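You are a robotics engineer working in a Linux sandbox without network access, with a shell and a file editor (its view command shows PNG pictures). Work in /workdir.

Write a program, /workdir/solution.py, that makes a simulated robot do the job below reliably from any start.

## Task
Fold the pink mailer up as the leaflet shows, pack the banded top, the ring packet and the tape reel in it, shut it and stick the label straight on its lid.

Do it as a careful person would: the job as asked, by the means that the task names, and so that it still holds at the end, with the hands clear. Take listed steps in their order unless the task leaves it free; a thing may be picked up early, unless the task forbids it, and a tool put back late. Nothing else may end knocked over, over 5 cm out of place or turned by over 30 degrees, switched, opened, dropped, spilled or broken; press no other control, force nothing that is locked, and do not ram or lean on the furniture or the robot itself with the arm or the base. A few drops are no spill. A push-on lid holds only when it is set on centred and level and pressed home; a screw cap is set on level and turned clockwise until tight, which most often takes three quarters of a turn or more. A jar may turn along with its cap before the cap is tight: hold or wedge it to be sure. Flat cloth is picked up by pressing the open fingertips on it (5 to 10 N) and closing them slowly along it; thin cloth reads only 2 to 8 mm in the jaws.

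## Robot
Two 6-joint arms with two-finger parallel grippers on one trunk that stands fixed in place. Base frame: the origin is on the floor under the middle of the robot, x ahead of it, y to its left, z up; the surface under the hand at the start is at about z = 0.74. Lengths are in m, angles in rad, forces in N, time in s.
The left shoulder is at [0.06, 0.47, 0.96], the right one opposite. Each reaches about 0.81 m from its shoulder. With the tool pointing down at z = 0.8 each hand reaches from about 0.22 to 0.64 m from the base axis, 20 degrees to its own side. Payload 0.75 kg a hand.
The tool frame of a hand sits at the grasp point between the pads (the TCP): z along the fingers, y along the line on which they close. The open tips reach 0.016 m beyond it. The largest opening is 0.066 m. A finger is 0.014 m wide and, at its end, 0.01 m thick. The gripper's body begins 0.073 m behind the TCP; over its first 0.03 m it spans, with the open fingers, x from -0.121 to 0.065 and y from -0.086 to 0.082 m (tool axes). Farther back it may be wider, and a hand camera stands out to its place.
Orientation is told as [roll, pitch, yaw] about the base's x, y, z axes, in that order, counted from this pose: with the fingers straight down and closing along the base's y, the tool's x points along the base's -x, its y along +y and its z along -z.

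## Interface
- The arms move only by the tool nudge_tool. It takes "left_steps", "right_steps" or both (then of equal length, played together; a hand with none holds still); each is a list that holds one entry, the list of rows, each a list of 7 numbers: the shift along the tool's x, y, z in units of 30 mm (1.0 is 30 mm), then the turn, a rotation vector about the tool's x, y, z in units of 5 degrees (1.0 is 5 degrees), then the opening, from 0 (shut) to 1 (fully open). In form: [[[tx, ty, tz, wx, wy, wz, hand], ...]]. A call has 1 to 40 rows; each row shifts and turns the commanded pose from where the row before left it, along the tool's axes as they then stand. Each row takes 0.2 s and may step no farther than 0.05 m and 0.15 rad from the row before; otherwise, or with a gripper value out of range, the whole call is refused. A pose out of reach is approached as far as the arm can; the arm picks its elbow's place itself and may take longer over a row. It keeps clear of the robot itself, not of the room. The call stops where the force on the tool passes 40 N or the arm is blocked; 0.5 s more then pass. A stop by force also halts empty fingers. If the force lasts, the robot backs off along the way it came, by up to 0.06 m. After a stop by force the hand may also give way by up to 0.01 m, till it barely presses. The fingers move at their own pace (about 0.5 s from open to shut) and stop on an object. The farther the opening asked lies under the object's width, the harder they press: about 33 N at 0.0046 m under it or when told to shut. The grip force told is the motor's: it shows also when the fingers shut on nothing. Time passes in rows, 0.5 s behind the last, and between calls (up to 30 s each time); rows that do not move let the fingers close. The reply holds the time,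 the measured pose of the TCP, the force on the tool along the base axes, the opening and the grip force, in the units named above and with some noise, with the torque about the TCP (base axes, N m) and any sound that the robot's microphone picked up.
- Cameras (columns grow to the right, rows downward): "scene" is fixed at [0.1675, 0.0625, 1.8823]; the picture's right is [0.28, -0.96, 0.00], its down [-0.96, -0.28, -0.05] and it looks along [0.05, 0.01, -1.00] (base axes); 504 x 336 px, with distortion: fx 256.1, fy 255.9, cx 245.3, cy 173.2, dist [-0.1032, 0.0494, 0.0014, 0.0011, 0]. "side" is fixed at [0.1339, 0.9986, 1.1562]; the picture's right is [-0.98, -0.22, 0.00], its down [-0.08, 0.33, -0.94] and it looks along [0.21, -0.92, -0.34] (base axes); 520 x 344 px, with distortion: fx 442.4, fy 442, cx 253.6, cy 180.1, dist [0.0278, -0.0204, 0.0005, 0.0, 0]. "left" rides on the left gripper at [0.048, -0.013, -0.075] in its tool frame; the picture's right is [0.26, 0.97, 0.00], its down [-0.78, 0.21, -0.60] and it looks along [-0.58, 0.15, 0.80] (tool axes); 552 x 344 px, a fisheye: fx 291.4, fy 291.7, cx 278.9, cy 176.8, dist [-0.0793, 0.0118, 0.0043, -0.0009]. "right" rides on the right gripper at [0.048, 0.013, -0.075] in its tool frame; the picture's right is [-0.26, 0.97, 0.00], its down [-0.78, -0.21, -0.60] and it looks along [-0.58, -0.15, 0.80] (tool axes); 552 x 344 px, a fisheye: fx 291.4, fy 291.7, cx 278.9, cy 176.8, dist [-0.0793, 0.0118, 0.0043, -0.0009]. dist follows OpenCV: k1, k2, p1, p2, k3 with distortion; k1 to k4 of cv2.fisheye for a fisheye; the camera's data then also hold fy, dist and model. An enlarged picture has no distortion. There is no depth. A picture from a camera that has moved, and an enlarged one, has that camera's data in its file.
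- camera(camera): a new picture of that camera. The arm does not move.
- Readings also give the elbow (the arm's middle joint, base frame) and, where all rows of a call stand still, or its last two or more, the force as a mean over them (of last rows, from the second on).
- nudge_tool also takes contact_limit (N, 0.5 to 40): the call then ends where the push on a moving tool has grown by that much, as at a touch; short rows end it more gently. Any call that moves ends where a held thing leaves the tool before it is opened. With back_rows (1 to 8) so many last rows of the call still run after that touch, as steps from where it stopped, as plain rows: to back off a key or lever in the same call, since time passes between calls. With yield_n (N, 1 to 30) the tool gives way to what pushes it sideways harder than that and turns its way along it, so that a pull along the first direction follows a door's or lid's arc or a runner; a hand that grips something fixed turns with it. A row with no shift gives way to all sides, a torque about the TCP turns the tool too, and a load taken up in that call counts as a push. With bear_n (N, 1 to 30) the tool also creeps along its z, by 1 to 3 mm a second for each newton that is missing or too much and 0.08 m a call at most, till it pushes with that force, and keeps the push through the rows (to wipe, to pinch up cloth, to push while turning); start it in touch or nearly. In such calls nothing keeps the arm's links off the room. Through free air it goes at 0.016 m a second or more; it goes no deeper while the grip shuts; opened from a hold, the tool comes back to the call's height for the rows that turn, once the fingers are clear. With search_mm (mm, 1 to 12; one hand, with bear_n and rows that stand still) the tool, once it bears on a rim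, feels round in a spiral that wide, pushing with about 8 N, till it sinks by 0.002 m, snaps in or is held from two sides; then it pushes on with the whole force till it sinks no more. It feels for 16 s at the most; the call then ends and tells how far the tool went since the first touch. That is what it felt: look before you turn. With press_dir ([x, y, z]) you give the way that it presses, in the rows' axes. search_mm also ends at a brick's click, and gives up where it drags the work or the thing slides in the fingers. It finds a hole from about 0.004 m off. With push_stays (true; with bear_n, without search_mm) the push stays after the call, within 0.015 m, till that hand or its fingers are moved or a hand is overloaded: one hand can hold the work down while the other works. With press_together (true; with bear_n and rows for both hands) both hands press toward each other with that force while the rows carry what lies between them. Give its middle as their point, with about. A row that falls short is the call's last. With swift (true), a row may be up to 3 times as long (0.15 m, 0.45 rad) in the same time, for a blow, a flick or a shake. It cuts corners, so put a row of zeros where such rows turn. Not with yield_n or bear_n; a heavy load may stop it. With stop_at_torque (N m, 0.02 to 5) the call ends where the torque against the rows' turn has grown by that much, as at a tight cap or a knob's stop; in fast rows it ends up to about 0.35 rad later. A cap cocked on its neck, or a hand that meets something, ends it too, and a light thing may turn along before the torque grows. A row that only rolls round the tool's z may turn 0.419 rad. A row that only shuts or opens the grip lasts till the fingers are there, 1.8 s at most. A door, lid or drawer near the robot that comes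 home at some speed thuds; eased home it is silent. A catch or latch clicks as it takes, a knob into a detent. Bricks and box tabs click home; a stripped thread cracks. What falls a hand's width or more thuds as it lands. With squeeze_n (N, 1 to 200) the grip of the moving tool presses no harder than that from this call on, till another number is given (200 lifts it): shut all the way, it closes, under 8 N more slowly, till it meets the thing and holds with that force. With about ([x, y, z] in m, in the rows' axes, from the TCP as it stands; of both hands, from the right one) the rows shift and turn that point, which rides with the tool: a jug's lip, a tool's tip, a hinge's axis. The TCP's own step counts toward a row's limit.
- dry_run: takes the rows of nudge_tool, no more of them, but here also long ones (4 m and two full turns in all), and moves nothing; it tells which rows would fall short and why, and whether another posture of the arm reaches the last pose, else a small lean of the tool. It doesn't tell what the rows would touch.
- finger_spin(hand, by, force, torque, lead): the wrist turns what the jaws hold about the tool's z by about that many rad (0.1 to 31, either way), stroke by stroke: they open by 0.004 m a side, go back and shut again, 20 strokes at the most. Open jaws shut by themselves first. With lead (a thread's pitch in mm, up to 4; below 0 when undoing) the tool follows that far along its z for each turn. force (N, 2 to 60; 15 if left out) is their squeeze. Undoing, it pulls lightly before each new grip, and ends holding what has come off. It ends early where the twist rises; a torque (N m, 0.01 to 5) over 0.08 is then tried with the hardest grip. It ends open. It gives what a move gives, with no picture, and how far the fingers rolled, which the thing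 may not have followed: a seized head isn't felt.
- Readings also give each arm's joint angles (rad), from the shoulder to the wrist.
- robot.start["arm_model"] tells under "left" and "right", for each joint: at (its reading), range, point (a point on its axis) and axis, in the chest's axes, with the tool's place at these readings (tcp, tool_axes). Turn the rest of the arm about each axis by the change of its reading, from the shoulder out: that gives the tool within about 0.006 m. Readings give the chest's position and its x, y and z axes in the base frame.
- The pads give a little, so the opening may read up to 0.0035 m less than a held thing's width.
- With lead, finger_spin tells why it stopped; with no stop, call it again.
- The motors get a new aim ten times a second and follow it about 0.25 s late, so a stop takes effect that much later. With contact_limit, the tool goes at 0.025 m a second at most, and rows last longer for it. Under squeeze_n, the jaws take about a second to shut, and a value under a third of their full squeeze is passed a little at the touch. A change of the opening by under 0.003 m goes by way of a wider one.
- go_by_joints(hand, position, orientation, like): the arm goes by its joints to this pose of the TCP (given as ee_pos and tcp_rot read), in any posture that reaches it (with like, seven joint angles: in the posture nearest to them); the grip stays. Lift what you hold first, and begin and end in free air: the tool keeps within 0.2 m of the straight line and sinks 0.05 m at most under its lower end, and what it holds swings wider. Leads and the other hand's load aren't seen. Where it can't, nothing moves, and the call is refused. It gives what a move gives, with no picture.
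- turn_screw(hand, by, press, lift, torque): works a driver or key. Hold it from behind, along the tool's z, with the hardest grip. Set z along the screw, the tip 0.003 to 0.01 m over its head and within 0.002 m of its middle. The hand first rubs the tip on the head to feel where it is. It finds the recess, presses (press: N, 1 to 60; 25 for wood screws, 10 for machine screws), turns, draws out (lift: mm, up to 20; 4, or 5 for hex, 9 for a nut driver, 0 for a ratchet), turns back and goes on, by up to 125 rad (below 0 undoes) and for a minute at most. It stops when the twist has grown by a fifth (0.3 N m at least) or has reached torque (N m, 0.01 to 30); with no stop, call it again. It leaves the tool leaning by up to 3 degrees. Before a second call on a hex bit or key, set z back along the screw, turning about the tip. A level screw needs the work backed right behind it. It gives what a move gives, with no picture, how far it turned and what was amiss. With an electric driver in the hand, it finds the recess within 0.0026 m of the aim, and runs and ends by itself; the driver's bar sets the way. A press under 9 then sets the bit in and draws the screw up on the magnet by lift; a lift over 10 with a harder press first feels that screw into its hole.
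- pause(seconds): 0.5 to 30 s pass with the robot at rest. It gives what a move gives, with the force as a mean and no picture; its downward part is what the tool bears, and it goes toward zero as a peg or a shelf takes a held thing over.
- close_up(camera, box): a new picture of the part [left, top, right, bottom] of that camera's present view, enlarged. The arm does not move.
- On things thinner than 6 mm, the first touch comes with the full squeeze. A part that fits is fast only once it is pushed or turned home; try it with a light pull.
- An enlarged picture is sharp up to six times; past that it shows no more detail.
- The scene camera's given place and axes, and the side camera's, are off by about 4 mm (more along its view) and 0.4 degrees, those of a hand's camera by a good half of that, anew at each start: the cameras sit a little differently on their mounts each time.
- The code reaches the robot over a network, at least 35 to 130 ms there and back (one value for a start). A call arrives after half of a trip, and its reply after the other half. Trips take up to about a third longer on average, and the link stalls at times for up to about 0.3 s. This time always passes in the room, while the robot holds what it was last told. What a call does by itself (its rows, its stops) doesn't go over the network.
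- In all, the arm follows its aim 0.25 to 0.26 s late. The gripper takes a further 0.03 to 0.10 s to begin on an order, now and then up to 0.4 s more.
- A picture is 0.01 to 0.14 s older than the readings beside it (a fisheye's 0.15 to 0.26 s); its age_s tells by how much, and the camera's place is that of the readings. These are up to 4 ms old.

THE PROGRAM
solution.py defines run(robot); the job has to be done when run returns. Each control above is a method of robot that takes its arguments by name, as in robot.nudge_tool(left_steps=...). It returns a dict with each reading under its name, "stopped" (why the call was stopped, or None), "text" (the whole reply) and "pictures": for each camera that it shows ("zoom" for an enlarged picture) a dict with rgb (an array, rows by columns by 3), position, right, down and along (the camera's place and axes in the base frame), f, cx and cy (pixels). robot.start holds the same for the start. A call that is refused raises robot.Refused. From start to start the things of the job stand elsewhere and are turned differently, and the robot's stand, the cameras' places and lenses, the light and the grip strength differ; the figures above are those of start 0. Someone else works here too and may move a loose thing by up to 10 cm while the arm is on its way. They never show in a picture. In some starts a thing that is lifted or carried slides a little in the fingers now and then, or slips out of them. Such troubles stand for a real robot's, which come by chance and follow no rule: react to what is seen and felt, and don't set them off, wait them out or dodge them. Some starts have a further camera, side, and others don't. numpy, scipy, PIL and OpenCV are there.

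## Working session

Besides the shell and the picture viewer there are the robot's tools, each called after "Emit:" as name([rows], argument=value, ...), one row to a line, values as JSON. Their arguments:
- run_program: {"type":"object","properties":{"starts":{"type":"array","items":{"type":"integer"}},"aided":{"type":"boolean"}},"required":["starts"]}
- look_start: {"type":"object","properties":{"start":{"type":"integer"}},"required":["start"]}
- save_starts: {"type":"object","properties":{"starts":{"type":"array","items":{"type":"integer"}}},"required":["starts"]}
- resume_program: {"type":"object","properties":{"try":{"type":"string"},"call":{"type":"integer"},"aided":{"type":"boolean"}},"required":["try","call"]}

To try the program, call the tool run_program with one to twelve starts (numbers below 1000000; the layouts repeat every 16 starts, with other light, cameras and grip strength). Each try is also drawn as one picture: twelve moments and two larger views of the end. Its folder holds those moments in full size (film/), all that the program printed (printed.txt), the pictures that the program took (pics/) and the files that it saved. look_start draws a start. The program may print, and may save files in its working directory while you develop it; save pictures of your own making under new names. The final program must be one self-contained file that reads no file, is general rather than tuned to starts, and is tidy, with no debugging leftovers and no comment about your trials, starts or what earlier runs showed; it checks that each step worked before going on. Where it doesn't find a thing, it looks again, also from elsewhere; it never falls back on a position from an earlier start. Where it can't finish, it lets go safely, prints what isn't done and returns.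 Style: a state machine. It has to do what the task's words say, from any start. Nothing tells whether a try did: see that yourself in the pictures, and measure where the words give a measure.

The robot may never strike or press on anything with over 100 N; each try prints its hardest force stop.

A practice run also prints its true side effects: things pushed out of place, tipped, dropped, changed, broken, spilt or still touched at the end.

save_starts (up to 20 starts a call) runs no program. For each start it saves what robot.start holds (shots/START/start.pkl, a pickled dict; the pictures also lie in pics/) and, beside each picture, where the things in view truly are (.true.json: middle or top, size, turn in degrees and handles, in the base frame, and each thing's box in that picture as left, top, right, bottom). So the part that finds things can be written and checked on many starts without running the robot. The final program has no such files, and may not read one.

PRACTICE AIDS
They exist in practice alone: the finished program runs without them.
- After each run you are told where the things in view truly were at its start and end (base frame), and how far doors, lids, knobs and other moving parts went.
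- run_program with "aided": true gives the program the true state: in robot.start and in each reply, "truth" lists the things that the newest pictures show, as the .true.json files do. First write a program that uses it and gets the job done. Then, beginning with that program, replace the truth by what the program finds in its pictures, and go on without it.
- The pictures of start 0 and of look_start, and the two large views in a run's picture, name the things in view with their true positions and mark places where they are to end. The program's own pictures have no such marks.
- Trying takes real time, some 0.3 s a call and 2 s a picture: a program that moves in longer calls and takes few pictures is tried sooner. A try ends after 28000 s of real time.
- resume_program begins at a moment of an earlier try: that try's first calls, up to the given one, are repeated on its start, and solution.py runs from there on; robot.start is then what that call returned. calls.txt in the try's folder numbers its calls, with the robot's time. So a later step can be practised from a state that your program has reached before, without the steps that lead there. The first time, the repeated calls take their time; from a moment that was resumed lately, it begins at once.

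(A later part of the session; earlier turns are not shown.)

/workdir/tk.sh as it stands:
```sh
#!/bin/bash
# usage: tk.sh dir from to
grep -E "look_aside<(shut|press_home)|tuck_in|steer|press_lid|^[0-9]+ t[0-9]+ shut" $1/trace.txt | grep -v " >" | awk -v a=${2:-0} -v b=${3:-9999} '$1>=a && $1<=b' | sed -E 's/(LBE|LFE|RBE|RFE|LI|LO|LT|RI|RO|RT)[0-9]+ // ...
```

```bash
cd /workdir; cat src/b_move.py
```

```text
# ---------------------------------------------------------------- moving and looking

# Postures, as joint angles to stay near.
PLAIN = vec(1, 0.5, 1.5, 0, 1, 0)
CAMERA_AHEAD = vec(1, 0.5, 1.5, 0, 1, -2.5)
SIDE_ON = vec(0.5, 0.8, 1.6, -1.6, -0.9, 1.5)


def tool(azimuth, tilt, spin=0):
    """Tool axes in the mailer's frame, for a right hand. The hand leans by `tilt` degrees toward `azimuth`
    (0 is right, -90 the front); with no spin the fingers close level and the camera is underneath."""
    return rot_z(np.radians(azimuth)) @ rot_y(np.radians(tilt)) @ np.diag([1.0, -1, -1]) @ rot_z(np.radians(spin))


def pad_tool(facing, out, side=0, camera=-90):
    """Tool axes with the fingers closing along the azimuth `facing`. The hand leans that way by `out` degrees, and by
    `side` degrees toward its camera, which stands `camera` degrees round from there."""
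    return rot_z(np.radians(facing)) @ rot_y(np.radians(out)) @ tool(camera, side)


def pad_corner(R, grip, outward):
    """From the middle of the hand: the lower corner of the outer finger's pad, with the height of the lowest point."""
    y = R[:, 1] * np.sign(R[:, 1] @ outward)
    corner = 33 * grip * y - 7 * R[:, 0] * np.sign(R[2, 0].round(6))
    return corner + EZ * min(0, 10 * y[2])


def finger_shape(fingers):
    """Points on the edges of the fingers named by 1 and -1 (mm, in the tool's axes, from the inner edge of the end)."""
    z = np.arange(0, 90, 2.0)
    wide, thick = np.minimum(28, 7 + z * 0.32), np.clip(0.45 * z, 10, 26)
    return np.concatenate([np.c_[sx * x, sy * y, -z] for sx in (1, -1) for sy in fingers
                           for x, y in ((wide, 0 * z), (7 + 0 * z, thick), ((wide + 7) / 2, thick / 2))])


def against(R, folds, panels, uv, finger=0, grip=0.0, face=-1):
    """Where the hand is when a finger (0 for both, shut) touches, over `uv`, the outer face of some panels that lie
    in one plane. With face=1 it is the inner face."""
    axes, shift = panel_frames(folds)[panels[0]]
    points = finger_shape([finger] if finger else [1, -1]) @ R.T @ axes + vec(*uv, 0)
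    outlines = [np.array(PANELS[name][3], np.float32) for name in panels]
    over = [any(cv2.pointPolygonTest(o, (u, v), False) >= 0 for o in outlines) for u, v, _ in points]
    height = CARD * (face > 0) - face * (face * points[over, 2]).min()
    return axes @ vec(*uv, height) + shift - R[:, 1] * 33 * grip * finger


class Way:
    """A waypoint of the fingertips in the base frame. What is left out stays as it was."""

    def __init__(self, p=None, R=None, grip=None, force=None, speed=0.08, rows=1):
        self.p, self.R, self.grip, self.force, self.speed, self.rows = p, R, grip, force, speed, rows


class Body:
    """Both arms and the cameras."""

    def __init__(self, robot):
        self.robot = robot
        self.arms = {h: Arm(h, robot.start) for h in HANDS}
        self.scene = View(robot.start["pictures"]["scene"])
        self.scene.camera, self.scene_error = "scene", np.zeros(6)
        self.clicks, self.time = 0, robot.start["time_s"]

    def call(self, name, **arguments):
        try:
            reply = getattr(self.robot, name)(**arguments)
        except self.robot.Refused as refusal:
            raise Refusal(str(refusal))
        self.clicks += len(re.findall(r"heard:.*click", reply["text"]))
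        if "left_joint angles" in reply:
            self.time = reply["time_s"]
            for arm in self.arms.values():
                arm.read(reply)
        return reply

    def halted(self):
        for arm in self.arms.values():
            arm.halted()

    def by_joints(self, hand, p, R, like):
        """Go through free air by the joints. This also ties the commanded pose to a known one."""
        arm = self.arms[hand]
        q = arm.reach(p, R, like)
        command = q - arm.offset - arm.trail(q, 0)
        tcp, axes = arm.chain(command, arm.TO_TCP)[:2]
        reply = self.call("go_by_joints", hand=hand, position=tcp.tolist(), like=np.insert(command, 2, 0).tolist(),
                          orientation=Rotation.from_matrix(axes @ DOWN).as_euler("xyz").tolist())
        if reply["stopped"]:
            self.halted()
            raise Trouble(reply["stopped"])
        arm.command, arm.aim, arm.force, arm.bias, arm.travel = command, arm.q, np.zeros(3), np.zeros(6), np.zeros(6)
        arm.lean = np.clip((q - arm.q) / (arm.trail(q, 0) - arm.trail(q, 1)), -1, 1)

    def jump(self, hand, p, R, like=PLAIN):
        """Go through free air; where there is no direct way, by way of a pose above the goal."""
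        self.arms[hand].reach(p, R, like)
        try:
            self.by_joints(hand, p, R, like)
        except Refusal:
            with suppress(Refusal):
                self.by_joints(hand, vec(0.33, -0.36 * SIGN[hand], 1.05), DOWN, PLAIN)
            with suppress(Refusal):
                self.by_joints(hand, vec(p[0], p[1], max(p[2], 1.0)), R, like)
            self.by_joints(hand, p, R, like)

    def leg(self, arm, state, way):
        """A function giving (p, R, grip, force) part of the way to a waypoint, and how many rows it needs."""
        q, grip0, force0 = state
        p0, R0 = arm.pose(q)
        p1, R1 = p0 if way.p is None else way.p, R0 if way.R is None else way.R
        grip1, force1 = grip0 if way.grip is None else way.grip, force0 if way.force is None else way.force
        twist = turn_of(R0.T @ R1)
        rows = max(way.rows, np.linalg.norm(p1 - p0) / (0.2 * way.speed), np.linalg.norm(twist) / 0.09,
                   np.linalg.norm(force1 - force0) / 4)
        notches = max(1, int(abs(grip1 - grip0) / 0.065))
        return (lambda t: (p0 + (p1 - p0) * t, R0 @ turn(twist * t),
                           grip1 + (grip0 - grip1) * np.floor((1 - t) * notches + 0.49) / notches,
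                           force0 + (force1 - force0) * t)), int(np.ceil(rows - 1e-6))

    def plan(self, ways):
        """Joint angles, grips and forces, row by row, for lists of waypoints that the hands pass together."""
        state = {h: (self.arms[h].aim, self.arms[h].grip, self.arms[h].force) for h in ways}
        steps = {h: [] for h in ways}
        for i in range(max(map(len, ways.values()))):
            legs = {h: self.leg(self.arms[h], state[h], w[i] if i < len(w) else Way()) for h, w in ways.items()}
            n = max(rows for _, rows in legs.values())
            for rows in (n, 2 * n, 4 * n):
                paths = {h: self.joint_path(self.arms[h], state[h][0], part, rows) for h, (part, _) in legs.items()}
                if all(paths.values()):
                    break
            else:
                raise Trouble("a hand cannot follow its path")
            for h, path in paths.items():
                steps[h] += path
                state[h] = path[-1]
        return steps

    @staticmethod
    def joint_path(arm, q, part, rows):
        path = []
        for t in np.arange(1, rows + 1) / rows:
            p, R, grip, force = part(t)
            before, q = q, arm.solve(p, R, q)
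            if q is None or np.abs(q - before).max() > 0.2:
                return None
            path.append((q, grip, force))
        return path

    def has_room(self, hand, *ways):
        """Whether a hand can pass these waypoints without meeting the robot itself."""
        arm = copy(self.arms[hand])
        rows = [arm.row_to(arm.reach(way.p, way.R, arm.aim), arm.grip, arm.force) for way in ways]
        return "fall short" not in self.call("dry_run", **{hand + "_steps": [rows]})["text"]

    def play(self, steps, **options):
        """Run rows of joint angles, grips and forces; tells why they were stopped, if they were."""
        rows = {h + "_steps": [[self.arms[h].row_to(*step) for step in path]] for h, path in steps.items()}
        due = self.time + 0.2 * max(map(len, steps.values()))
        try:
            reply = self.call("nudge_tool", **rows, **options)
        except Refusal as refusal:
            return str(refusal)
        pressing = any(self.arms[h].force.any() for h in steps)
        cut_short = "out of reach" in reply["text"] and self.time < due + 0.3
        return reply["stopped"] or cut_short and not pressing and "an arm cannot go on"

    def move(self, ways, free=False, holding=False, **options):
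        """Pass the waypoints. `free` says that the hands end touching nothing, `holding` that they carry a thing."""
        steps, grips = self.plan(ways), {h: self.arms[h].grip for h in ways}
        for h in steps:
            self.arms[h].travel = np.zeros(6)
            if free:
                self.arms[h].bias = np.zeros(6)
        first, stops, length = 0, 0, max(map(len, steps.values()))
        while first < length:
            stopped = self.play({h: path[first:first + 40] for h, path in steps.items()}, **options)
            if not stopped:
                first += 40
                continue
            still = {arm: (arm.aim, arm.force, arm.lean, arm.bias) for h, arm in self.arms.items() if h not in ways}
            self.halted()
            row, stops = re.search(r"in row (\d+)", stopped), stops + 1
            require(row and not holding, stopped)
            first += max(0, int(row.group(1)) - 1)
            # Card that only leant on a finger counts as a held thing too, and fingers that shut on a thin thing give a jolt.
            # In both cases go on, and let the other hand press again.
            pinching = any(steps[h][first][1] < 0.13 < grips[h] for h in ways)
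            require("held thing left" in stopped and stops < 10 or "force" in stopped and pinching and stops < 3, stopped)
            for arm, state in still.items():
                arm.aim, arm.force, arm.lean, arm.bias = state
                steps[arm.hand] = [(arm.aim, arm.grip, arm.force)] * length
            for h, path in steps.items():
                q, grip, force = path[first]
                path[first:first] = [(part, grip, force) for part in np.linspace(self.arms[h].aim, q, 4)[1:3]]
            length += 2
        for h in ways if free else ():
            self.arms[h].learn()

    def error(self, hand):
        """How far the fingertips are from where they were sent."""
        arm = self.arms[hand]
        return arm.pose()[0] - arm.pose(arm.aim)[0]

    def settle(self, *hands, within=1.5 * MM):
        """Work off what friction has left of the last move. Only for hands that touch nothing."""
        for _ in range(3):
            off = [h for h in hands if np.linalg.norm(self.error(h)) > within]
            if not off:
                return
            rows = {}
            for h in off:
                arm = self.arms[h]
                goal, miss = arm.aim, arm.q - arm.aim
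                sliding = (miss * arm.lean < 0) & (np.abs(arm.lean) > 0.9)
                arm.bias += 0.5 * miss * sliding
                arm.aim = goal + miss * (np.abs(miss) > 0.0008)
                rows[h + "_steps"] = [[arm.row_to(goal, arm.grip, arm.force)]]
            self.call("nudge_tool", **rows)

    def picture(self, camera, box=None):
        if box is None:
            view = View(self.call("camera", camera=camera)["pictures"][camera])
        else:
            view = View(self.call("close_up", camera=camera, box=[int(round(x)) for x in box])["pictures"]["zoom"])
        view.camera = camera
        view.reading = self.arms[camera].reading if camera in self.arms else None
        self.correct(view)
        view.hide([hull for hand, arm in self.arms.items() if hand != camera for hull in arm.hulls()])
        return view

    def correct(self, view):
        """Put the camera of a view where it truly was."""
        R, t = view.told
        if view.camera in self.arms:
            arm = self.arms[view.camera]
            view.R, view.t = hand_camera(arm, view, arm.offset, arm.mount)
        elif view.camera == "scene":
            view.R, view.t = turn(self.scene_error[:3]) @ R, t + self.scene_error[3:]

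    def from_above(self, points, margin=0.02):
        """An enlarged scene picture that holds these points."""
        q = self.scene.project(points)
        pad = margin * self.scene.data["f"] / np.linalg.norm(np.mean(points, 0) - self.scene.t)
        h, w = self.scene.light.shape
        low, high = np.maximum(q.min(0) - pad, 0), np.minimum(q.max(0) + pad, [w, h])
        return self.picture("scene", [*low, *high])


def hand_camera(arm, view, offset, mount):
    p0, R0 = arm.pose(view.reading)
    p1, R1 = arm.pose(view.reading + offset)
    return R1 @ turn(mount[:3]) @ R0.T @ view.told[0], p1 + R1 @ (R0.T @ (view.told[1] - p0) + mount[3:])


def find_blank(view):
    """The place of the flat blank, by laying its shape over the pink of a picture in all turns."""
    cell = 0.004
    xs, ys = np.arange(-0.1, 0.85, cell), np.arange(-0.6, 0.6, cell)
    q = view.project(np.stack(np.meshgrid(xs, ys, [TABLE + CARD * MM], indexing="ij"), -1)[:, :, 0])
    score = (view.sample(view.evidence, q) * view.inside(q)).astype(np.float32)
    half = np.array([p for line in BLANK_HALF for p in line])
    shape = np.r_[half, half[::-1] * [-1, 1]]
    best = (-np.inf,)
    for yaw in np.radians(np.arange(-70, 71, 2)):
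        pattern = np.zeros((161, 161), np.float32)
        corners = np.c_[shape, np.zeros(len(shape))] @ rot_z(yaw - np.pi / 2).T * MM / cell + 80
        cv2.fillPoly(pattern, [np.round(corners[:, 1::-1]).astype(np.int32)], 1)
        fit = cv2.filter2D(score, -1, pattern, borderType=cv2.BORDER_CONSTANT) / pattern.sum()
        i, j = np.unravel_index(fit.argmax(), fit.shape)
        best = max(best, (fit[i, j], xs[i], ys[j], yaw))
    return fit_blank(view, Place(*best[1:])) if best[0] > 0.5 else None


def fit_blank(view, place, reaches=(10, 5, 3)):
    P, N = blank_outline()
    for reach in reaches:
        seen, edge, normal = view.match_outline(place.at(P), N @ place.R.T, reach)
        if seen.sum() < 60:
            return None
        fit = least_squares(lambda x: ((view.project(Place(*x).at(P[seen])) - edge) * normal).sum(1), place.x,
                            loss="cauchy", f_scale=reach / 8, x_scale=0.01)
        place = Place(*fit.x)
    return place


def locate_camera(view, place):
    """Move a view's camera to where the flat blank says it is; gives the weight matrix of that pose, or None."""
    P, N = blank_outline()
    P, N = place.at(P), N @ place.R.T
    for reach in (36, 24, 14, 8, 5, 4):
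        seen, edge, normal = view.match_outline(P, N, reach)
        if seen.sum() < 40:
            return None

        def misfit(x):
            q = view.project(P[seen], turn(x[:3]) @ view.R, view.t + x[3:])
            return np.r_[((q - edge) * normal).sum(1), x[:3] * 3, x[3:] * 30]

        fit = least_squares(misfit, np.zeros(6), loss="soft_l1" if reach > 10 else "cauchy", f_scale=reach / 10,
                            x_scale=0.01)
        view.R, view.t = turn(fit.x[:3]) @ view.R, view.t + fit.x[3:]
    if (np.abs(fit.fun[:-6]) < 0.5).sum() < max(90, 0.75 * seen.sum()):
        return None
    spread = np.linalg.inv(fit.jac.T @ fit.jac) * 0.36 + np.diag([0.001 ** 2] * 3 + [0.0003 ** 2] * 3)
    return np.linalg.cholesky(np.linalg.inv(spread)).T


def calibrate_arms(body, place, views):
    """Fit the joints' offsets, the cameras' mounts and the blank's place to located hand pictures."""
    def misfit(x):
        true, out = Place(*(place.x + x[24:])), []
        spin = true.R @ place.R.T
        for view, weight in views:
            own = x[:12] if view.camera == "left" else x[12:24]
            R, t = hand_camera(body.arms[view.camera], view, own[:6], own[6:])
            out += list(weight @ np.r_[turn_of(spin @ view.R @ R.T), true.at(place.local(view.t)) - t])
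        return np.r_[out, x / np.r_[np.tile([0.015, 0.006, 0.008, 0.04, 0.04, 0.04] + [0.003] * 6, 2), [0.01] * 3]]

    while True:
        require(all(sum(view.camera == hand for view, _ in views) > 2 for hand in HANDS), "the hands' cameras did not see the blank")
        fit = least_squares(misfit, np.zeros(27), loss="soft_l1", x_scale=0.01)
        errors = np.sqrt(np.mean(fit.fun[:-27].reshape(-1, 6) ** 2, 1))
        if errors.max() < 2.5:
            break
        views.pop(errors.argmax())
    for arm, own in zip(body.arms.values(), (fit.x[:12], fit.x[12:24])):
        arm.aim = arm.aim + own[:6] - arm.offset
        arm.offset, arm.mount = own[:6], own[6:]
    return Place(*(place.x + fit.x[24:]))


def calibrate_scene(body, place, view):
    """Fit the scene camera's pose to a picture of the blank at a known place."""
    P, N = blank_outline()
    P, N = place.at(P), N @ place.R.T
    for reach in (14, 6, 3):
        seen, edge, normal = view.match_outline(P, N, reach)

        def misfit(x):
            q = view.project(P[seen], turn(x[:3]) @ view.told[0], view.told[1] + x[3:])
            return np.r_[((q - edge) * normal).sum(1), x / 0.005]

        body.scene_error = least_squares(misfit, body.scene_error, loss="soft_l1", f_scale=0.5, x_scale=0.01).x
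        body.correct(view)
    body.correct(body.scene)


def body_clearance(p, R, points):
    """How far (mm) some points are from the gripper's rail, camera and bracket."""
    local = (points - p) @ R / MM
    return min(np.linalg.norm(np.maximum(0, np.maximum(low - local, local - high)), axis=1).min()
               for low, high in Arm.PARTS[:3])


BASE_EDGE = np.array([(x, y, 0.833) for x in (0.10, 0.12, 0.14, 0.16, 0.18) for y in np.arange(-0.7, 0.7, 0.02)])
```

```bash
cd /workdir; grep -l "\[536\] ASIDE (-1,-2,0)" runs/*/notes.txt; ./tk.sh runs/111_start100 508 600 | cut -c1-150; ./tk.sh runs/111_start107 556 600 | cut -c1-150; grep -n "def measure_mailer" -A75 src/a_base.py
```

```text
runs/111_start96/notes.txt
508 s: L(44,-10,98) e(2,-4,0) F(2,-2,3) w66 R(56,65,41) e(1,2,3) F(-3,6,-5) | B85 F91 Lid52 RW90 Tk113 | box(-3,-1,1) y-1.6 t0 
509 shut: L(40,-10,93) e(-5,8,-1) F(-1,-2,2) w54 R(55,64,41) e(0,1,3) F(-2,6,-3) | B88 F91 Lid56 RW90 Tk118 | box(-6,1,1) y-1.6 t0 
510 shut: L(40,-31,91) e(-5,5,-7) F(-7,-5,4) w66 R(55,63,41) e(0,1,3) F(-2,3,-2) | B91 F91 Lid68 RW89 Tk107 | box(-6,-14,1) y-8.6 t0 
511 shut: L(-119,-35,190) e(1,1,0) F(5,7,-1) w66 R(55,63,41) e(0,1,3) F(-2,4,-3) | B91 LW92 Lid37 RW89 Tk69 | box(-10,-12,1) y-8.6 t0 
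512 shut: L(-120,-37,189) e(0,-1,-1) F(5,5,-1) w66 R(156,74,107) e(1,2,-1) F(-6,9,-6) | LW92 Lid37 RW89 Tk69 | box(-10,-12,1) y-8.6 t0 
517 LOOK | LW92 Lid37 Tk69 | box(-1,-14,1) y0.2 t0
527 LOOK | LW92 Lid37 Tk69 | box(1,-1,1) y0.8 t0
531 back_up<tuck_in: R(55,69,38) e(0,-1,0) F(6,-6,4) | B91 F90 Lid37 RW89 | box(1,-3,1) y0.8 t0 
532 back_up<tuck_in: R(55,63,38) e(0,1,0) F(-6,8,-8) | B91 F90 Lid37 RW89 | box(1,-3,1) y0.8 t0 
534 s: L(44,-57,154) e(-1,-1,0) F(-5,-5,1) R(56,62,38) e(1,0,0) F(-5,6,-6) | B91 F90 Lid37 RW89 Tk69 | box(1,-3,1) y0.8 t0 
535 s: L(46,-55,154) e(1,1,0) F(-6,-6,0) R(56,63,39) e(1,0,1) F(-4,5,-5) | B91 F90 Lid37 RW89 Tk69 | box(1,-3,1) y0.8 t0 
536 s: L(45,-56,138) e(0,-1,-2) F(1,1,2) R(56,63,39) e(1,0,1) F(-5,6,-6) | B91 F90 Lid38 RW89 Tk71 | box(1,-3,1) y0.8 t0 
537 s: L(45,-60,134) e(0,-1,1) F(6,7,-2) R(56,63,39) e(1,1,1) F(-5,5,-5) | B91 F90 Lid40 RW89 Tk71 | box(1,-3,1) y0.8 t0 
538 s: L(45,-57,122) e(0,-1,1) F(6,6,-2) R(56,63,39) e(1,1,1) F(-4,5,-4) | B91 F90 Lid42 RW89 Tk85 | box(1,-3,1) y0.8 t0 
539 s: L(46,-52,115) e(1,-2,1) F(6,4,-2) R(55,64,39) e(0,1,2) F(-4,5,-5) | B91 F90 Lid42 RW89 Tk96 | box(2,-3,1) y0.8 t0 
540 s: L(47,-43,118) e(3,-3,3) F(1,-1,5) R(56,65,39) e(1,2,2) F(-3,4,-5) | B90 F90 Lid40 RW89 Tk102 | box(2,0,2) y-0.2 t0 
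541 s: L(47,-37,110) e(5,-4,1) F(0,-1,4) R(56,65,39) e(1,2,2) F(-4,4,-6) | B88 F90 Lid43 RW89 Tk112 | box(2,0,1) y-0.2 t0 
542 s: L(47,-37,109) e(6,-5,0) F(7,5,-2) R(56,65,39) e(1,2,1) F(-3,5,-4) | B88 F90 Lid44 RW89 Tk112 | box(2,0,1) y-0.2 t0 
543 s: L(47,-38,106) e(7,-4,2) F(8,5,-1) R(56,65,39) e(1,2,1) F(-4,4,-4) | B88 F90 Lid46 RW89 Tk112 | box(2,1,2) y-0.2 t0 
544 s: L(44,-42,96) e(6,-5,0) F(1,0,5) R(55,65,40) e(0,3,2) F(-3,3,-4) | B88 F90 Lid52 RW89 Tk110 | box(1,1,1) y-1.2 t0 
545 s: L(43,-43,90) e(5,-5,-1) F(0,-1,5) R(55,65,40) e(0,3,2) F(-3,3,-5) | B88 F90 Lid56 RW89 Tk110 | box(1,1,1) y-1.2 t0 
546 s: L(44,-44,84) e(4,-2,0) F(1,-1,5) R(55,65,40) e(0,3,2) F(-2,4,-5) | B88 F90 Lid60 RW89 Tk110 | box(1,1,1) y-1.2 t0 
547 s: L(43,-48,77) e(2,-2,0) F(1,0,4) R(56,65,40) e(1,3,2) F(-2,4,-6) | B88 F90 Lid64 RW89 Tk106 | box(1,1,1) y-1.2 t0 
548 s: L(44,-48,77) e(2,0,2) F(-1,-1,7) R(56,65,40) e(1,3,2) F(-2,4,-4) | B88 F90 Lid64 RW89 Tk106 | box(1,1,1) y-1.2 t0 
549 : L(-119,-49,190) e(1,1,0) F(3,5,-3) R(56,65,41) e(1,3,3) F(-2,2,-4) | B88 F90 Lid53 RW89 Tk108 | box(1,1,1) y-2.2 t0 
551 : L(-119,-50,189) e(1,0,-1) F(4,5,-2) R(155,71,107) e(0,-1,-1) F(-5,7,-4) | LW92 Lid52 RW89 Tk108 | box(1,1,1) y-2.2 t0 
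557 LOOK | LW92 Lid52 Tk108 | box(1,0,1) y-1.2 t0
560 press_lid<press_home: L(-2,-1,140) e(-2,-1,-4) F(-1,-1,2) | B88 F90 LW92 Lid52 RW89 Tk108 | box(1,-2,1) y-1.2 t0 
562 press_lid<press_home: L(1,2,147) e(1,2,4) F(1,2,-6) | B88 F90 LW92 Lid52 RW89 Tk108 | box(1,-2,1) y-1.2 t0 
564 press_lid<press_home: L(1,-3,143) e(1,-3,0) F(0,0,3) | B88 F90 LW92 Lid52 RW89 Tk108 | box(1,-2,1) y-1.2 t0 
566 press_lid<press_home: L(1,0,144) e(1,0,0) F(-5,-7,0) | B88 F90 LW92 Lid52 RW89 Tk108 | box(1,-2,1) y-1.2 t0 
568 press_lid<press_home: L(-2,-25,73) e(-2,-1,-5) F(-3,-3,10) | B90 F89 LW92 Lid92 RW89 Tk87 | box(1,-3,1) y-1.2 t0 
570 press_lid<press_home: L(-19,-21,150) e(1,3,2) F(1,1,-4) | B90 F89 LW92 Lid92 Tk87 | box(1,-4,1) y-1.2 t0 
573 LOOK | B90 LW92 Lid92 | box(1,-4,1) y-1.2 t0
556 s: L(46,-9,99) e(1,-4,-1) F(-1,0,2) w66 R(54,65,42) e(-1,3,4) F(-3,5,-5) | B91 F85 Lid43 RW92 Tk116 | box(-2,5,1) y-1.5 t0 
557 shut: L(40,-8,95) e(-5,10,0) F(4,0,0) w48 R(54,65,42) e(-1,3,4) F(-3,5,-4) | B91 F85 Lid52 RW92 Tk122 | box(-5,5,1) y-2.5 t0 
558 shut: L(39,-30,91) e(-6,6,-8) F(-7,-3,3) w66 R(52,63,43) e(-3,1,5) F(-2,3,-4) | B91 F84 Lid76 RW92 Tk99 | box(-4,0,1) y-4.5 t0 
559 shut: L(-117,-36,190) e(3,0,0) F(5,6,-1) w66 R(53,63,42) e(-2,1,4) F(-2,2,-4) | B91 LW94 Lid56 RW92 Tk105 | box(-4,-3,1) y-5.5 t0 
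560 shut: L(-118,-37,190) e(2,-1,0) F(6,5,-2) w66 R(155,72,109) e(0,0,1) F(-4,9,-5) | LW94 Lid56 RW92 Tk105 | box(-4,-3,1) y-5.5 t0 
565 LOOK | LW94 Lid56 Tk105 | box(2,-5,1) y-0.0 t0
568 press_lid<press_home: L(-1,-9,133) e(-1,-1,-2) F(-7,-4,1) | B91 F84 LW94 Lid56 RW92 Tk105 | box(2,-4,1) y-0.0 t0 
570 press_lid<press_home: L(1,-7,134) e(1,1,-1) F(-1,-1,0) | B91 F84 LW94 Lid56 RW92 Tk105 | box(2,-4,1) y-0.0 t0 
572 press_lid<press_home: L(2,-8,137) e(2,0,2) F(2,2,-5) | B91 F84 LW94 Lid56 RW92 Tk105 | box(2,-4,1) y-0.0 t0 
574 press_lid<press_home: L(2,-8,135) e(2,0,0) F(-8,-6,0) | B91 F84 LW94 Lid56 RW92 Tk105 | box(2,-4,1) y-0.0 t0 
576 press_lid<press_home: L(-3,-26,73) e(-3,-2,-5) F(2,3,12) | B91 F84 LW94 Lid92 RW92 Tk88 | box(1,-5,1) y-0.0 t0 
578 press_lid<press_home: L(-18,-24,151) e(2,-1,3) F(1,0,-4) | B91 F84 LW94 Lid92 Tk88 | box(0,-6,1) y-0.0 t0 
581 look_aside<press_home: L(-181,2,237) e(0,-1,0) F(2,7,0) w65 | B91 LW94 Lid92 | box(0,-6,1) y-0.0 t0
476:def measure_mailer(view, place, folds, spans):
477-    """The mailer's place near a given one, its folds with those in `spans` measured where they show, and how well it fits."""
478-    fitted = dict(folds)
479-    trust = 350 * (view.data["f"] * MM / np.linalg.norm(view.t - place.origin)) ** 2
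480-    for reaches in ((20, 10, 5), (6, 4, 3)):
481-        for name, (low, high) in spans.items():
482-            believed = np.clip(fitted.get(name, 0), low, high)
483-            fitted[name] = max([believed, *np.arange(low, high + 1, 3)],
484-                               key=lambda a: likeness(view, place, {**fitted, name: a}) + trust * (a == believed))
485-        place, fitted, doubt = fit_mailer(view, place, fitted, spans, reaches)
486-    return place, {**folds, **{name: fitted[name] for name in spans if doubt[name] < 5}}, agreement(view, place, fitted)
```

```bash
cd /workdir; ./tk.sh runs/111_start96 473 600 | cut -c1-150;  grep -E "dab<" runs/111_start96/trace.txt | grep -v " >" | sed -E 's/(LBE|LFE|RBE|RFE|LI|LO|LT|RI|RO|RT)[0-9]+ //g' | cut -c1-130; sed -n 395,475p src/a_base.py
```

```text
473 shut: L(40,-7,100) e(-5,11,6) F(-3,-2,0) w51 R(54,63,42) e(-1,0,4) F(0,1,0) | B91 F88 Lid34 RW89 Tk133 | box(-8,-2,1) y1.8 t0 
474 shut: L(37,-5,94) e(-8,13,0) F(2,0,5) w52 R(54,63,43) e(-1,0,5) F(0,0,-2) | B91 F88 Lid38 RW89 Tk133 | box(-10,-1,1) y1.8 t0 
475 shut: L(39,-31,90) e(-6,4,-9) F(-6,-4,4) w66 R(54,63,43) e(-1,0,5) F(0,0,-2) | B91 F87 Lid73 RW89 Tk103 | box(-9,-10,1) y-0.2 t0 
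476 shut: L(-120,-37,189) e(0,-1,-1) F(4,6,-1) w66 R(53,63,43) e(-2,1,5) F(0,1,-2) | B91 LW90 Lid39 RW89 | box(-10,-11,1) y-2.2 t0 
477 shut: L(-121,-36,190) e(-1,0,0) F(4,7,-2) w66 R(156,73,106) e(1,1,-2) F(-6,8,-6) | LW90 Lid39 RW89 Tk75 | box(-10,-11,1) y-2.2 t0 
482 LOOK | F87 LW90 Lid39 Tk75 | box(-3,7,1) y0.7 t0
492 LOOK | B91 LW90 Lid39 Tk75 | box(-4,7,1) y0.6 t0
496 back_up<tuck_in: R(55,69,36) e(0,-1,-2) F(6,-6,4) | B91 F87 Lid39 RW89 | box(-4,6,1) y0.6 t0 
497 back_up<tuck_in: R(53,70,39) e(-2,0,1) F(3,-4,0) | B91 F87 Lid39 RW89 | box(-4,6,1) y0.6 t0 
498 back_up<tuck_in: R(55,70,38) e(0,0,1) F(-6,9,-6) | B91 F87 Lid39 RW89 | box(-4,6,1) y0.6 t0 
499 back_up<tuck_in: R(55,62,39) e(0,-1,1) F(-5,8,-7) | B91 F87 Lid39 RW89 | box(-4,6,1) y0.6 t0 
501 s: L(45,-57,151) e(0,0,0) F(-6,-5,0) R(55,61,40) e(0,-1,2) F(-6,7,-7) | B91 F87 Lid39 RW89 Tk75 | box(-4,6,1) y0.6 t0 
502 s: L(45,-57,135) e(0,0,-2) F(1,1,3) R(55,61,40) e(0,-1,2) F(-5,6,-6) | B91 F87 Lid39 RW89 Tk75 | box(-4,6,1) y0.6 t0 
503 s: L(45,-61,132) e(-1,0,0) F(8,6,-2) R(55,61,40) e(0,-1,2) F(-6,6,-6) | B91 F87 Lid39 RW89 Tk75 | box(-4,6,1) y0.6 t0 
504 s: L(46,-59,120) e(0,-1,0) F(7,6,-3) R(55,62,41) e(0,-1,3) F(-6,6,-6) | B91 F87 Lid42 RW89 Tk83 | box(-3,7,1) y1.6 t0 
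505 s: L(46,-52,115) e(1,-2,1) F(7,5,-3) R(55,62,41) e(0,-1,3) F(-4,6,-4) | B91 F87 Lid41 RW89 Tk93 | box(-3,7,1) y1.6 t0 
506 s: L(46,-45,118) e(2,-3,2) F(5,3,-1) R(56,62,40) e(1,0,2) F(-5,6,-6) | B91 F87 Lid37 RW89 Tk101 | box(-3,8,2) y0.6 t0 
507 s: L(45,-39,111) e(2,-4,0) F(1,-1,4) R(56,63,40) e(1,0,2) F(-4,5,-6) | B91 F87 Lid38 RW89 Tk111 | box(-3,8,1) y0.6 t0 
508 s: L(46,-39,109) e(3,-4,0) F(2,0,4) R(56,63,41) e(1,1,3) F(-3,5,-4) | B91 F87 Lid39 RW89 Tk112 | box(-3,9,1) y0.6 t0 
509 s: L(45,-40,104) e(3,-4,0) F(1,0,4) R(55,63,41) e(0,1,3) F(-4,4,-3) | B91 F87 Lid42 RW89 Tk113 | box(-3,9,1) y0.6 t0 
510 s: L(45,-42,97) e(3,-4,0) F(1,0,4) R(55,63,41) e(0,1,3) F(-4,4,-6) | B91 F87 Lid47 RW89 Tk113 | box(-4,10,1) y0.6 t0 
511 s: L(44,-42,92) e(2,-2,1) F(1,1,5) R(55,63,41) e(0,1,3) F(-3,5,-5) | B91 F87 Lid50 RW89 Tk113 | box(-4,10,1) y0.6 t0 
512 s: L(45,-48,84) e(2,-2,1) F(1,0,5) R(55,63,41) e(0,1,3) F(-3,5,-5) | B91 F87 Lid56 RW89 Tk108 | box(-4,10,1) y0.6 t0 
513 s: L(45,-50,77) e(2,-1,1) F(1,0,6) R(55,63,42) e(0,1,4) F(-3,4,-4) | B91 F87 Lid59 RW89 Tk107 | box(-4,10,1) y0.6 t0 
514 s: L(45,-49,77) e(2,1,3) F(-1,-1,7) R(56,65,42) e(1,2,4) F(-2,4,-4) | B91 F87 Lid59 RW89 Tk107 | box(-4,10,1) y0.6 t0 
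515 : L(-120,-50,190) e(0,0,0) F(4,5,-2) R(55,64,43) e(0,1,5) F(-2,3,-3) | B91 F86 Lid51 RW89 Tk108 | box(-3,9,1) y0.6 t0 
517 : L(-120,-51,189) e(0,-1,-1) F(4,5,-2) R(155,72,109) e(0,-1,1) F(-5,7,-5) | LW90 Lid51 RW89 Tk107 | box(-3,9,1) y0.6 t0 
523 LOOK | B91 LW90 Lid51 Tk107 | box(-5,6,1) y0.5 t0
526 press_lid<press_home: L(-1,-1,141) e(-1,0,-2) F(-2,-1,3) | B91 F86 LW90 Lid51 RW89 Tk107 | box(-5,6,1) y0.5 t0 
528 press_lid<press_home: L(-1,-1,141) e(-1,1,-1) F(-7,-6,0) | B91 F86 LW90 Lid51 RW89 Tk107 | box(-5,6,1) y0.5 t0 
530 press_lid<press_home: L(-3,-23,74) e(-3,1,-4) F(-1,0,11) | B91 F86 LW90 Lid92 RW89 Tk88 | box(-5,4,1) y0.5 t0 
532 press_lid<press_home: L(-18,-24,148) e(2,0,0) F(1,1,-5) | F86 LW90 Lid82 RW89 Tk96 | box(-6,3,1) y0.5 t0 
535 look_aside<press_home: L(-180,1,235) e(1,-1,0) F(2,7,-1) w65 | B91 LW90 Lid82 Tk96 | box(-6,3,1) y0.5 t0
568 t1092 dab<smooth_label: L(0,34,75) e(-1,-1,2) F(-8,-8,17) w0 | B90 LW90 Lid92 RW89 Tk87 | box(-4,7,2) y0.3 t0 top(-7,12,11) y-
569 t1101 dab<smooth_label: L(16,-29,73) e(0,0,-1) F(-4,-3,8) w0 | B90 F86 Lid92 RW89 Tk87 | box(-3,7,1) y0.3 t0 top(-6,13,11) y-9
570 t1110 dab<smooth_label: L(30,35,80) e(0,0,2) F(2,1,-3) w0 | B89 F86 Lid83 RW89 Tk95 | box(1,10,1) y0.3 t0 top(-2,14,11) y-97 t
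571 t1118 dab<smooth_label: L(45,-28,84) e(0,0,1) F(1,1,-5) w0 | B90 F86 Lid90 RW89 Tk90 | box(3,10,1) y0.3 t0 top(0,15,11) y-97 t
572 t1120 dab<smooth_label: L(46,-30,145) e(2,-1,2) F(1,0,-5) w0 | F86 Lid90 RW89 Tk90 | box(3,10,1) y0.3 t0 top(0,15,11) y-97 t0 
    """The rims of the faces that the mailer turns toward an eye, in the base frame."""
    frames = panel_frames(folds)
    R, t = (np.array([frames[name][k] for name in PANELS]) for k in (0, 1))
    upper = ((place.local(eye) - t) * R[:, :, 2]).sum(1) > CARD / 2
    flat = np.c_[RIM + shift * RIM_STEP, CARD * upper[RIM_OWNER]]
    return place.at(np.einsum("nij,nj->ni", R[RIM_OWNER], flat) + t[RIM_OWNER])


def silhouette(view, place, folds):
    q = np.round(np.clip(view.project(rim_points(place, folds, view.t)), -2000, 2000) * 16).astype(np.int32)
    mask = np.zeros(view.light.shape, np.uint8)
    for i in range(len(PANELS)):
        cv2.fillPoly(mask, [q[RIM_OWNER == i]], 1, shift=4)
    return mask


def likeness(view, place, folds):
    """How much pink the mailer's silhouette covers, less the bright background that it covers."""
    return float(view.evidence[silhouette(view, place, folds) > 0].sum())


def boundary(view, place, folds):
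    """The pixels of the rim points, their outward normals, and which of them lie on the silhouette's edge."""
    mask, P = silhouette(view, place, folds).astype(np.float32), rim_points(place, folds, view.t, 0.5)
    q = view.project(P)
    along = view.project(rim_points(place, folds, view.t, 0.7)) - q
    normal = unit(np.c_[along[:, 1], -along[:, 0]])
    ahead, behind = (view.sample(mask, q + s * 3 * normal) for s in (1, -1))
    return q, normal * np.sign(behind - ahead)[:, None], (np.abs(behind - ahead) > 0.9) & view.inside(q)


def agreement(view, place, folds):
    """The share of the silhouette's edge, of what is not hidden, that has pink inside it and none outside."""
    q, normal, edge = boundary(view, place, folds)
    step = 5 * MM * view.data["f"] / np.linalg.norm(view.t - place.origin)
    inner, outer = (np.round(view.sample(view.evidence, q[edge] + s * step * normal[edge])) for s in (-1, 1))
    good, bad = (inner > 0) & (outer < 0), (inner < 0) | (outer > 0)
    return good.sum() / (good.sum() + bad.sum() + 5)


def find_mailer(view, place, folds):
    """The place, within 0.15 m and 45 degrees of a given one, where the mailer's silhouette covers the pink best."""
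    evidence = cv2.resize(view.evidence, None, fx=0.5, fy=0.5, interpolation=cv2.INTER_AREA)
    middle = place.at((0, 0, 40))
    pixels = (view.project(middle + 0.01 * np.array([EX, EY])) - view.project(middle)) / 0.01 / 2
    reach = int(0.15 * np.linalg.norm(pixels[0]))
    evidence = cv2.copyMakeBorder(evidence, *[reach] * 4, cv2.BORDER_CONSTANT, value=0)
    best = (-np.inf,)
    for yaw in place.x[2] + np.radians(np.arange(-45, 46, 3)):
        mask = silhouette(view, Place(*place.x[:2], yaw), folds).astype(np.float32)
        score = cv2.matchTemplate(evidence, cv2.resize(mask, None, fx=0.5, fy=0.5, interpolation=cv2.INTER_AREA), cv2.TM_CCORR)
        _, top, _, at = cv2.minMaxLoc(score)
        best = max(best, (top, *(place.x[:2] + np.linalg.solve(pixels.T, vec(*at) - reach)), yaw))
    return Place(*best[1:])


def fit_mailer(view, place, folds, loose, reaches):
    """Fit the place and the folds named in `loose`, each within its span, to the pink edges in a view.
    Gives both, and how uncertain each loose fold is."""
    def model(x):
        return Place(*x[:3]), {**folds, **dict(zip(loose, x[3:]))}

    x = guess = np.r_[place.x, [folds[name] for name in loose]]
    prior = np.r_[0.01, 0.01, 0.08, [20] * len(loose)]
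    bounds = np.array([(-np.inf, np.inf)] * 3 + [(low - 1, high + 1) for low, high in loose.values()]).T
    for reach in reaches:
        q, normal, edge = boundary(view, *model(x))
        shift, seen = view.pink_edges(q, normal, reach)
        seen &= edge
        found, normal = (q + normal * shift[:, None])[seen], normal[seen]

        def misfit(y):
            return np.r_[((view.project(rim_points(*model(y), view.t, 0.5)[seen]) - found) * normal).sum(1),
                         (y - guess) / prior * 0.5]

        fit = least_squares(misfit, x, bounds=bounds, loss="cauchy", f_scale=max(reach / 5, 0.7), x_scale=prior, max_nfev=12)
        x = fit.x
    doubt = np.sqrt(np.diag(np.linalg.inv(fit.jac.T @ fit.jac + np.diag(0.01 / prior ** 2))))
    return *model(x), dict(zip(loose, doubt[3:]))
```

```bash
cd /workdir; sed -n 303,522p src/c_work.py
```

```text
    def fork(self, a, crease="back"):
        """The right hand's pose with the lid between its open fingers, when the back wall stands at this angle, or
        when the whole blank is raised by this angle about the front crease."""
        R, grip = tool(0, 60, np.interp(a, [10, 146], [80, -35])), np.interp(a, [100, 101], [1, 0.5])
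        p = against(R, {"back": a}, ["lid"], (60, np.interp(a, [30, 100], [171, 151])), -1, grip)
        if crease == "front":
            p = p + 98 * vec(0, cosd(a) - 1, sind(a))
        return dict(p=np.maximum(p, [-np.inf, -np.inf, 41]), R=R, grip=grip)

    def enter_fork(self, a):
        entry = self.fork(a)
        self.fly("right", vec(200, 100, 200), entry["R"], SIDE_ON + [0, 0, 0, 0, 0, 0.7])
        self.go("right", dict(entry, p=entry["p"] + [95, 0, 30]), dict(entry, p=entry["p"] + [90, 0, 0]),
                dict(entry, speed=0.05), free=True)
        require(np.linalg.norm(self.miss("right")) < 10, "no finger got under the lid")

    def swing_fork(self, start, end, crease="back"):
        angles = np.linspace(start, end, int(abs(end - start) / 9) + 2)[1:]
        self.go("right", *[self.fork(a, crease) for a in angles], free=True)

    def leave_fork(self, a):
        leave = self.fork(a)
        self.go("right", dict(p=leave["p"] - 110 * leave["R"][:, 2]), free=True)

    def tip_blank(self):
        """Tip the blank about its front edge by the pinched left flap, and hand it over to a finger under the lid."""
        p, R = self.tip("left"), pad_tool(0, 28)
        pitch, pivot = turn(np.radians(10) * EX), vec(0, -121, 0)
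        tipped = dict(p=pitch @ (p - pivot) + pivot + 2 * EZ, R=pitch @ R, speed=0.04)
        self.go("left", tipped)
        self.place = Place(max(self.place.x[0], 0.33), *self.place.x[1:])
        self.go("left", tipped)
        self.check_pinch("left")
        self.enter_fork(0)
        self.go("left", dict(p=p + 15 * EZ, R=R, speed=0.04), dict(grip=0.6), dict(p=p + 15 * EZ - 70 * R[:, 2]))

    def break_creases(self):
        """With a finger under the lid, bend the creases of both long walls, so that these stay off the table."""
        self.pin("left", "front")
        self.swing_fork(6, 58, "front")
        self.swing_fork(58, 10, "front")
        self.unpin()
        self.folds["front"] = 15
        self.pin("left", "floor front")
        self.swing_fork(15, 78)
        self.swing_fork(78, 20)
        self.leave_fork(20)
        self.folds["back"] = 30

    def overfold_back(self, angle):
        rest = self.folds["back"]
        self.enter_fork(rest - 10)
        self.swing_fork(rest - 10, angle)
        self.body.call("pause", seconds=20)
        self.swing_fork(angle, 68)
        self.leave_fork(68)
        self.folds["back"] = 80

    def overfold_front(self, angle):
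        def push(a, grip=0.5):
            R = pad_tool(-90, np.interp(a, [50, 110], [10, 32]), 8, 90)
            if a < 65:
                p = self.point("front", (30, -121.3), {"front": a}) - pad_corner(R, grip, -EY)
                p = p + R[:, 2] * np.interp(a, [12, 22], [10, 16])
            else:
                p = against(R, {"front": a}, ["front"], (25, -104), 1, grip)
            along = vec(0, cosd(a), -sind(a))
            return dict(p=p, R=R, grip=grip, speed=0.06, force=along * np.interp(a, [25, 55], [4, 0]))

        rest = np.clip(self.folds["front"], 12, 64)
        entry, leave = dict(push(rest, 1), force=0 * EZ), push(68)
        self.fly("right", entry["p"] + [0, -8, 80], entry["R"])
        self.go("right", dict(entry, p=entry["p"] + [0, -8, 30]), dict(entry, p=entry["p"] + [0, -8, 0]), free=True)
        self.go("right", dict(push(rest, 1), rows=3), *[push(a, np.interp(a, [45, 70], [1, 0.6])) for a in np.linspace(rest, 70, 7)[1:]])
        self.go("right", *[push(a) for a in np.linspace(70, angle, 9)[1:]], free=True)
        self.body.call("pause", seconds=20)
        self.go("right", *[push(a) for a in np.linspace(angle, 68, 7)[1:]], dict(p=leave["p"] - 50 * leave["R"][:, 2]),
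                dict(p=vec(190, -100, 150)), free=True)
        self.folds["front"] = 78

    def erect(self, hand, wall):
        """Push a long wall in from outside until it is upright."""
        R, panel, uv = (tool(-10, 30), "front", (35, -110)) if wall == "front" else (tool(20, 60), "right wing", (86, 138))
        away = EY if wall == "back" else -EY

        def touch(a):
            return against(R, {wall: a}, [panel], uv)

        before, after = touch(self.folds[wall]) + 12 * away, touch(86) + 14 * away
        aside = vec(20, 0, 50) if wall == "front" else vec(85, 10, 20)
        self.fly(hand, before + aside + [40, 0, 60], R)
        self.go(hand, dict(p=before + aside, R=R, grip=0), dict(p=before), free=True)
        self.go(hand, dict(p=touch(95), speed=0.04), dict(rows=3))
        self.go(hand, dict(p=after, speed=0.04), dict(p=after + aside), dict(p=after + aside + [40, 0, 60], speed=0.12), free=True)
        self.folds[wall] = 86

    # -- the ears and the side walls

    def push_ear(self, hand, wall, angle=116):
        """Push an ear in with the shut fingers, low down, so that its wall stays as it stands."""
        ear = "right %s ear" % wall

        def push(a, force=0):
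            R, folds = tool(np.interp(a, [0, 80], [10, -20]) if wall == "back" else -20, 50, 10), {**self.folds, ear: a}
            return dict(p=against(R, folds, [ear], (113, 62 if wall == "back" else -62)), R=R, grip=0, speed=0.06,
                        force=force * panel_frames(folds)[ear][0][:, 2])

        entry = push(0)
        aside = entry["p"] + [0, 12 if wall == "back" else -12, 0]
        if self.tip(hand)[2] > 150:
            self.fly(hand, aside + [60, 0, 70], entry["R"])
        self.go(hand, dict(entry, p=aside + [35, 0, 35], speed=0.1), dict(entry, p=aside), free=True)
        self.go(hand, *[push(a, np.interp(a, [0, 40], [0, 5])) for a in np.linspace(0, angle, 9)], dict(rows=5))
        self.go(hand, push(60), dict(p=push(60)["p"] + [45, 0, 25]), free=True)
        self.folds["%s %s ear" % (hand, wall)] = 60

    def spread_ears(self, hand):
        """Push in between two folded ears and spread the fingers, so that the ears stay in by themselves."""
        self.go(hand, dict(p=vec(150, -10, 70), R=tool(-12, 52), grip=0.62), dict(p=vec(122, 0, 22)), free=True)
        self.go(hand, dict(p=vec(52, 0, 18), force=-4 * EX, speed=0.05))
        entered = np.linalg.norm(self.miss(hand)) < 15
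        if entered:
            self.go(hand, dict(grip=0.84, rows=4))
            self.body.call("pause", seconds=12)
            self.folds.update({hand + " front ear": 88, hand + " back ear": 88})
        self.go(hand, dict(grip=0.55, force=0 * EZ), dict(p=vec(115, 0, 24), speed=0.05), dict(p=vec(170, -20, 100)), free=True)
        require(entered, "the %s ears are not folded in" % hand)

    def stand_flap(self, hand):
        """Stand the pinched side flap upright, which leaves it standing half way."""
        def held(outer, top):
            folds = {"right outer": outer, "right top": top / 2, "right inner": top / 2}
            return dict(p=self.point("right inner", FLAP_GRIP, folds), R=pad_tool(0, 90 - outer - top), speed=0.06)

        self.go(hand, *[held(*x) for x in np.linspace((10, 52), (88, 4), 8)[1:]], dict(rows=5))
        self.go(hand, *[held(*x) for x in np.linspace((88, 4), (48, 22), 4)[1:]], dict(grip=0.5))
        self.go(hand, dict(p=self.tip(hand) + [25, 0, 45]), free=True)
        self.folds.update({hand + " outer": 45, hand + " top": 8, hand + " inner": 8})

    def die(self, u, w, lean, grip, spin=0, **rest):
        """The hand over a side wall, with the end of its outer pad at u and w; `spin` turns it about the inner pad."""
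        R = pad_tool(0, lean, -4, 90)
        inner = vec(u, -16, w) - 66 * grip * R[:, 1] * np.sign(R[0, 1])
        R = R @ rot_z(np.radians(spin))
        return dict(p=inner + 33 * grip * R[:, 1] * np.sign(R[0, 1]), R=R, grip=grip, **{"speed": 0.05, **rest})

    def fly_die(self, hand, *pose):
        way = self.die(*pose)
        self.fly(hand, way["p"], way["R"], CAMERA_AHEAD)

    def roll_flap(self, hand):
        """Push a side flap up and roll its inner wall over with one finger, while the other backs its outer wall,
        then press the two together and slide the tab into its slot."""
        die, clicks = self.die, self.body.clicks
        if self.folds[hand + " top"] < 30:
            self.fly_die(hand, 280, 190, 33, 1, 55)
            self.go(hand, die(265, 120, 33, 1, 55, speed=0.1), die(255, 56, 33, 1, 55, speed=0.1), free=True)
            sweep = die(135, 54, 33, 1, 28), die(92, 42, 25, 0.9, 10)
        else:
            # A flap that was rolled before hangs over the ears, so its outer wall has to come up first.
            self.fly_die(hand, 170, 150, 36, 1, 40)
            self.go(hand, die(162, 54, 36, 1, 36), free=True)
            sweep = die(87, 54, 36, 1, 29), die(86, 42, 25, 0.9, 10)
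        self.folds.update({hand + " top": 42, hand + " inner": 64})
        self.go(hand, *sweep, die(85, 36, 0, 0.7), die(85, 20, 0, 0.58), free=True)
        for again in (False, True, True):
            if again:
                self.go(hand, die(96, 100, 0, 0.5), die(96, 45, 0, 0.5), die(87, 24, 0, 0.45), free=True)
            self.go(hand, die(85, 22, 0, 0.35, rows=3), die(84.5, 25, 0, 0.14, rows=3), dict(grip=0), dict(rows=2), squeeze_n=200)
            self.go(hand, dict(rows=3), die(82, min(20, self.tip(hand)[2] - 3), 0, 0, force=-(15 + 4 * again) * EZ, rows=6),
                    dict(rows=3), squeeze_n=6)
            self.go(hand, dict(force=0 * EZ), die(85, 22, 0, 0.35), squeeze_n=200)
            self.go(hand, dict(grip=0.5), die(96, 100, 0, 0.5, speed=0.08), free=True)
            if self.body.clicks == clicks:
                self.go(hand, die(75, 92, 0, 0), die(75, 77, 0, 0, speed=0.03), dict(force=-21 * EZ), dict(rows=10))
                self.go(hand, dict(force=0 * EZ), die(75, 100, 0, 0), die(96, 130, 0, 0.5), free=True)
            if self.body.clicks > clicks:
                return

    def carry(self, hand, goal):
        """Take the mailer by a rolled side wall and slide it to a place."""
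        self.fly_die(hand, 96, 170, 0, 0.5)
        self.go(hand, self.die(96, 100, 0, 0.5, speed=0.1), self.die(96, 45, 0, 0.5), free=True)
        self.go(hand, dict(grip=0), dict(rows=2))
        path = [Place(*x) for x in np.linspace(self.place.x, goal.x, 5)[1:]]
        self.place = goal
        self.go(hand, *[self.die(80, 46, 0, 0, place=place) for place in path], dict(grip=0.5), dict(rows=2),
                self.die(96, 100, 0, 0.5), free=True)

    # -- the goods

    def table_views(self):
        """Pictures of the table, first its left side, with the left arm out of the way; each with its corners."""
        self.body.jump("left", vec(0.16, 0.62, 1.05), rot_z(0.9) @ DOWN)
        for low, high in (((0.19, 0.14), (0.62, 0.72)), ((0.19, -0.35), (0.62, 0.3))):
            yield self.body.from_above(corners(low, high, TABLE), 0), low, high
        for y in (0.55, 0.35, 0.15, -0.05):
            yield self.overlook("left", 0.38, y), (0.19, y - 0.16), (0.62, y + 0.16)

    def search_good(self, name):
        for view, low, high in self.table_views():
            spot = find_good(view, name, low, high, TABLE + 0.014)
            if spot is not None:
                return spot
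        raise Trouble("the %s was not found" % name)

    def grasp_turns(self, name, spot, posture):
        """The turns and postures of the left hand over a thing: first those clear of the room and near to a posture."""
        arm, p = self.arms["left"], vec(*spot[:2], TABLE + 0.004)
        room = np.r_[BASE_EDGE, rim_points(self.place, self.folds, self.body.scene.t)]
        options = []
        for yaw in spot[2] + np.radians(np.arange(0, 360, 15 if name == "tape reel" else 180)):
            R = rot_z(yaw) @ DOWN
            q = arm.solve(p, R, posture)
            if q is not None and abs(q[5]) < 2.85:
                options.append((abs(q[5] - posture[5]) + max(0, 45 - body_clearance(p, R, room)) / 6, yaw, q))
        return [option[1:] for option in sorted(options, key=lambda option: option[0])]

    def hover(self, name, spot, posture):
```

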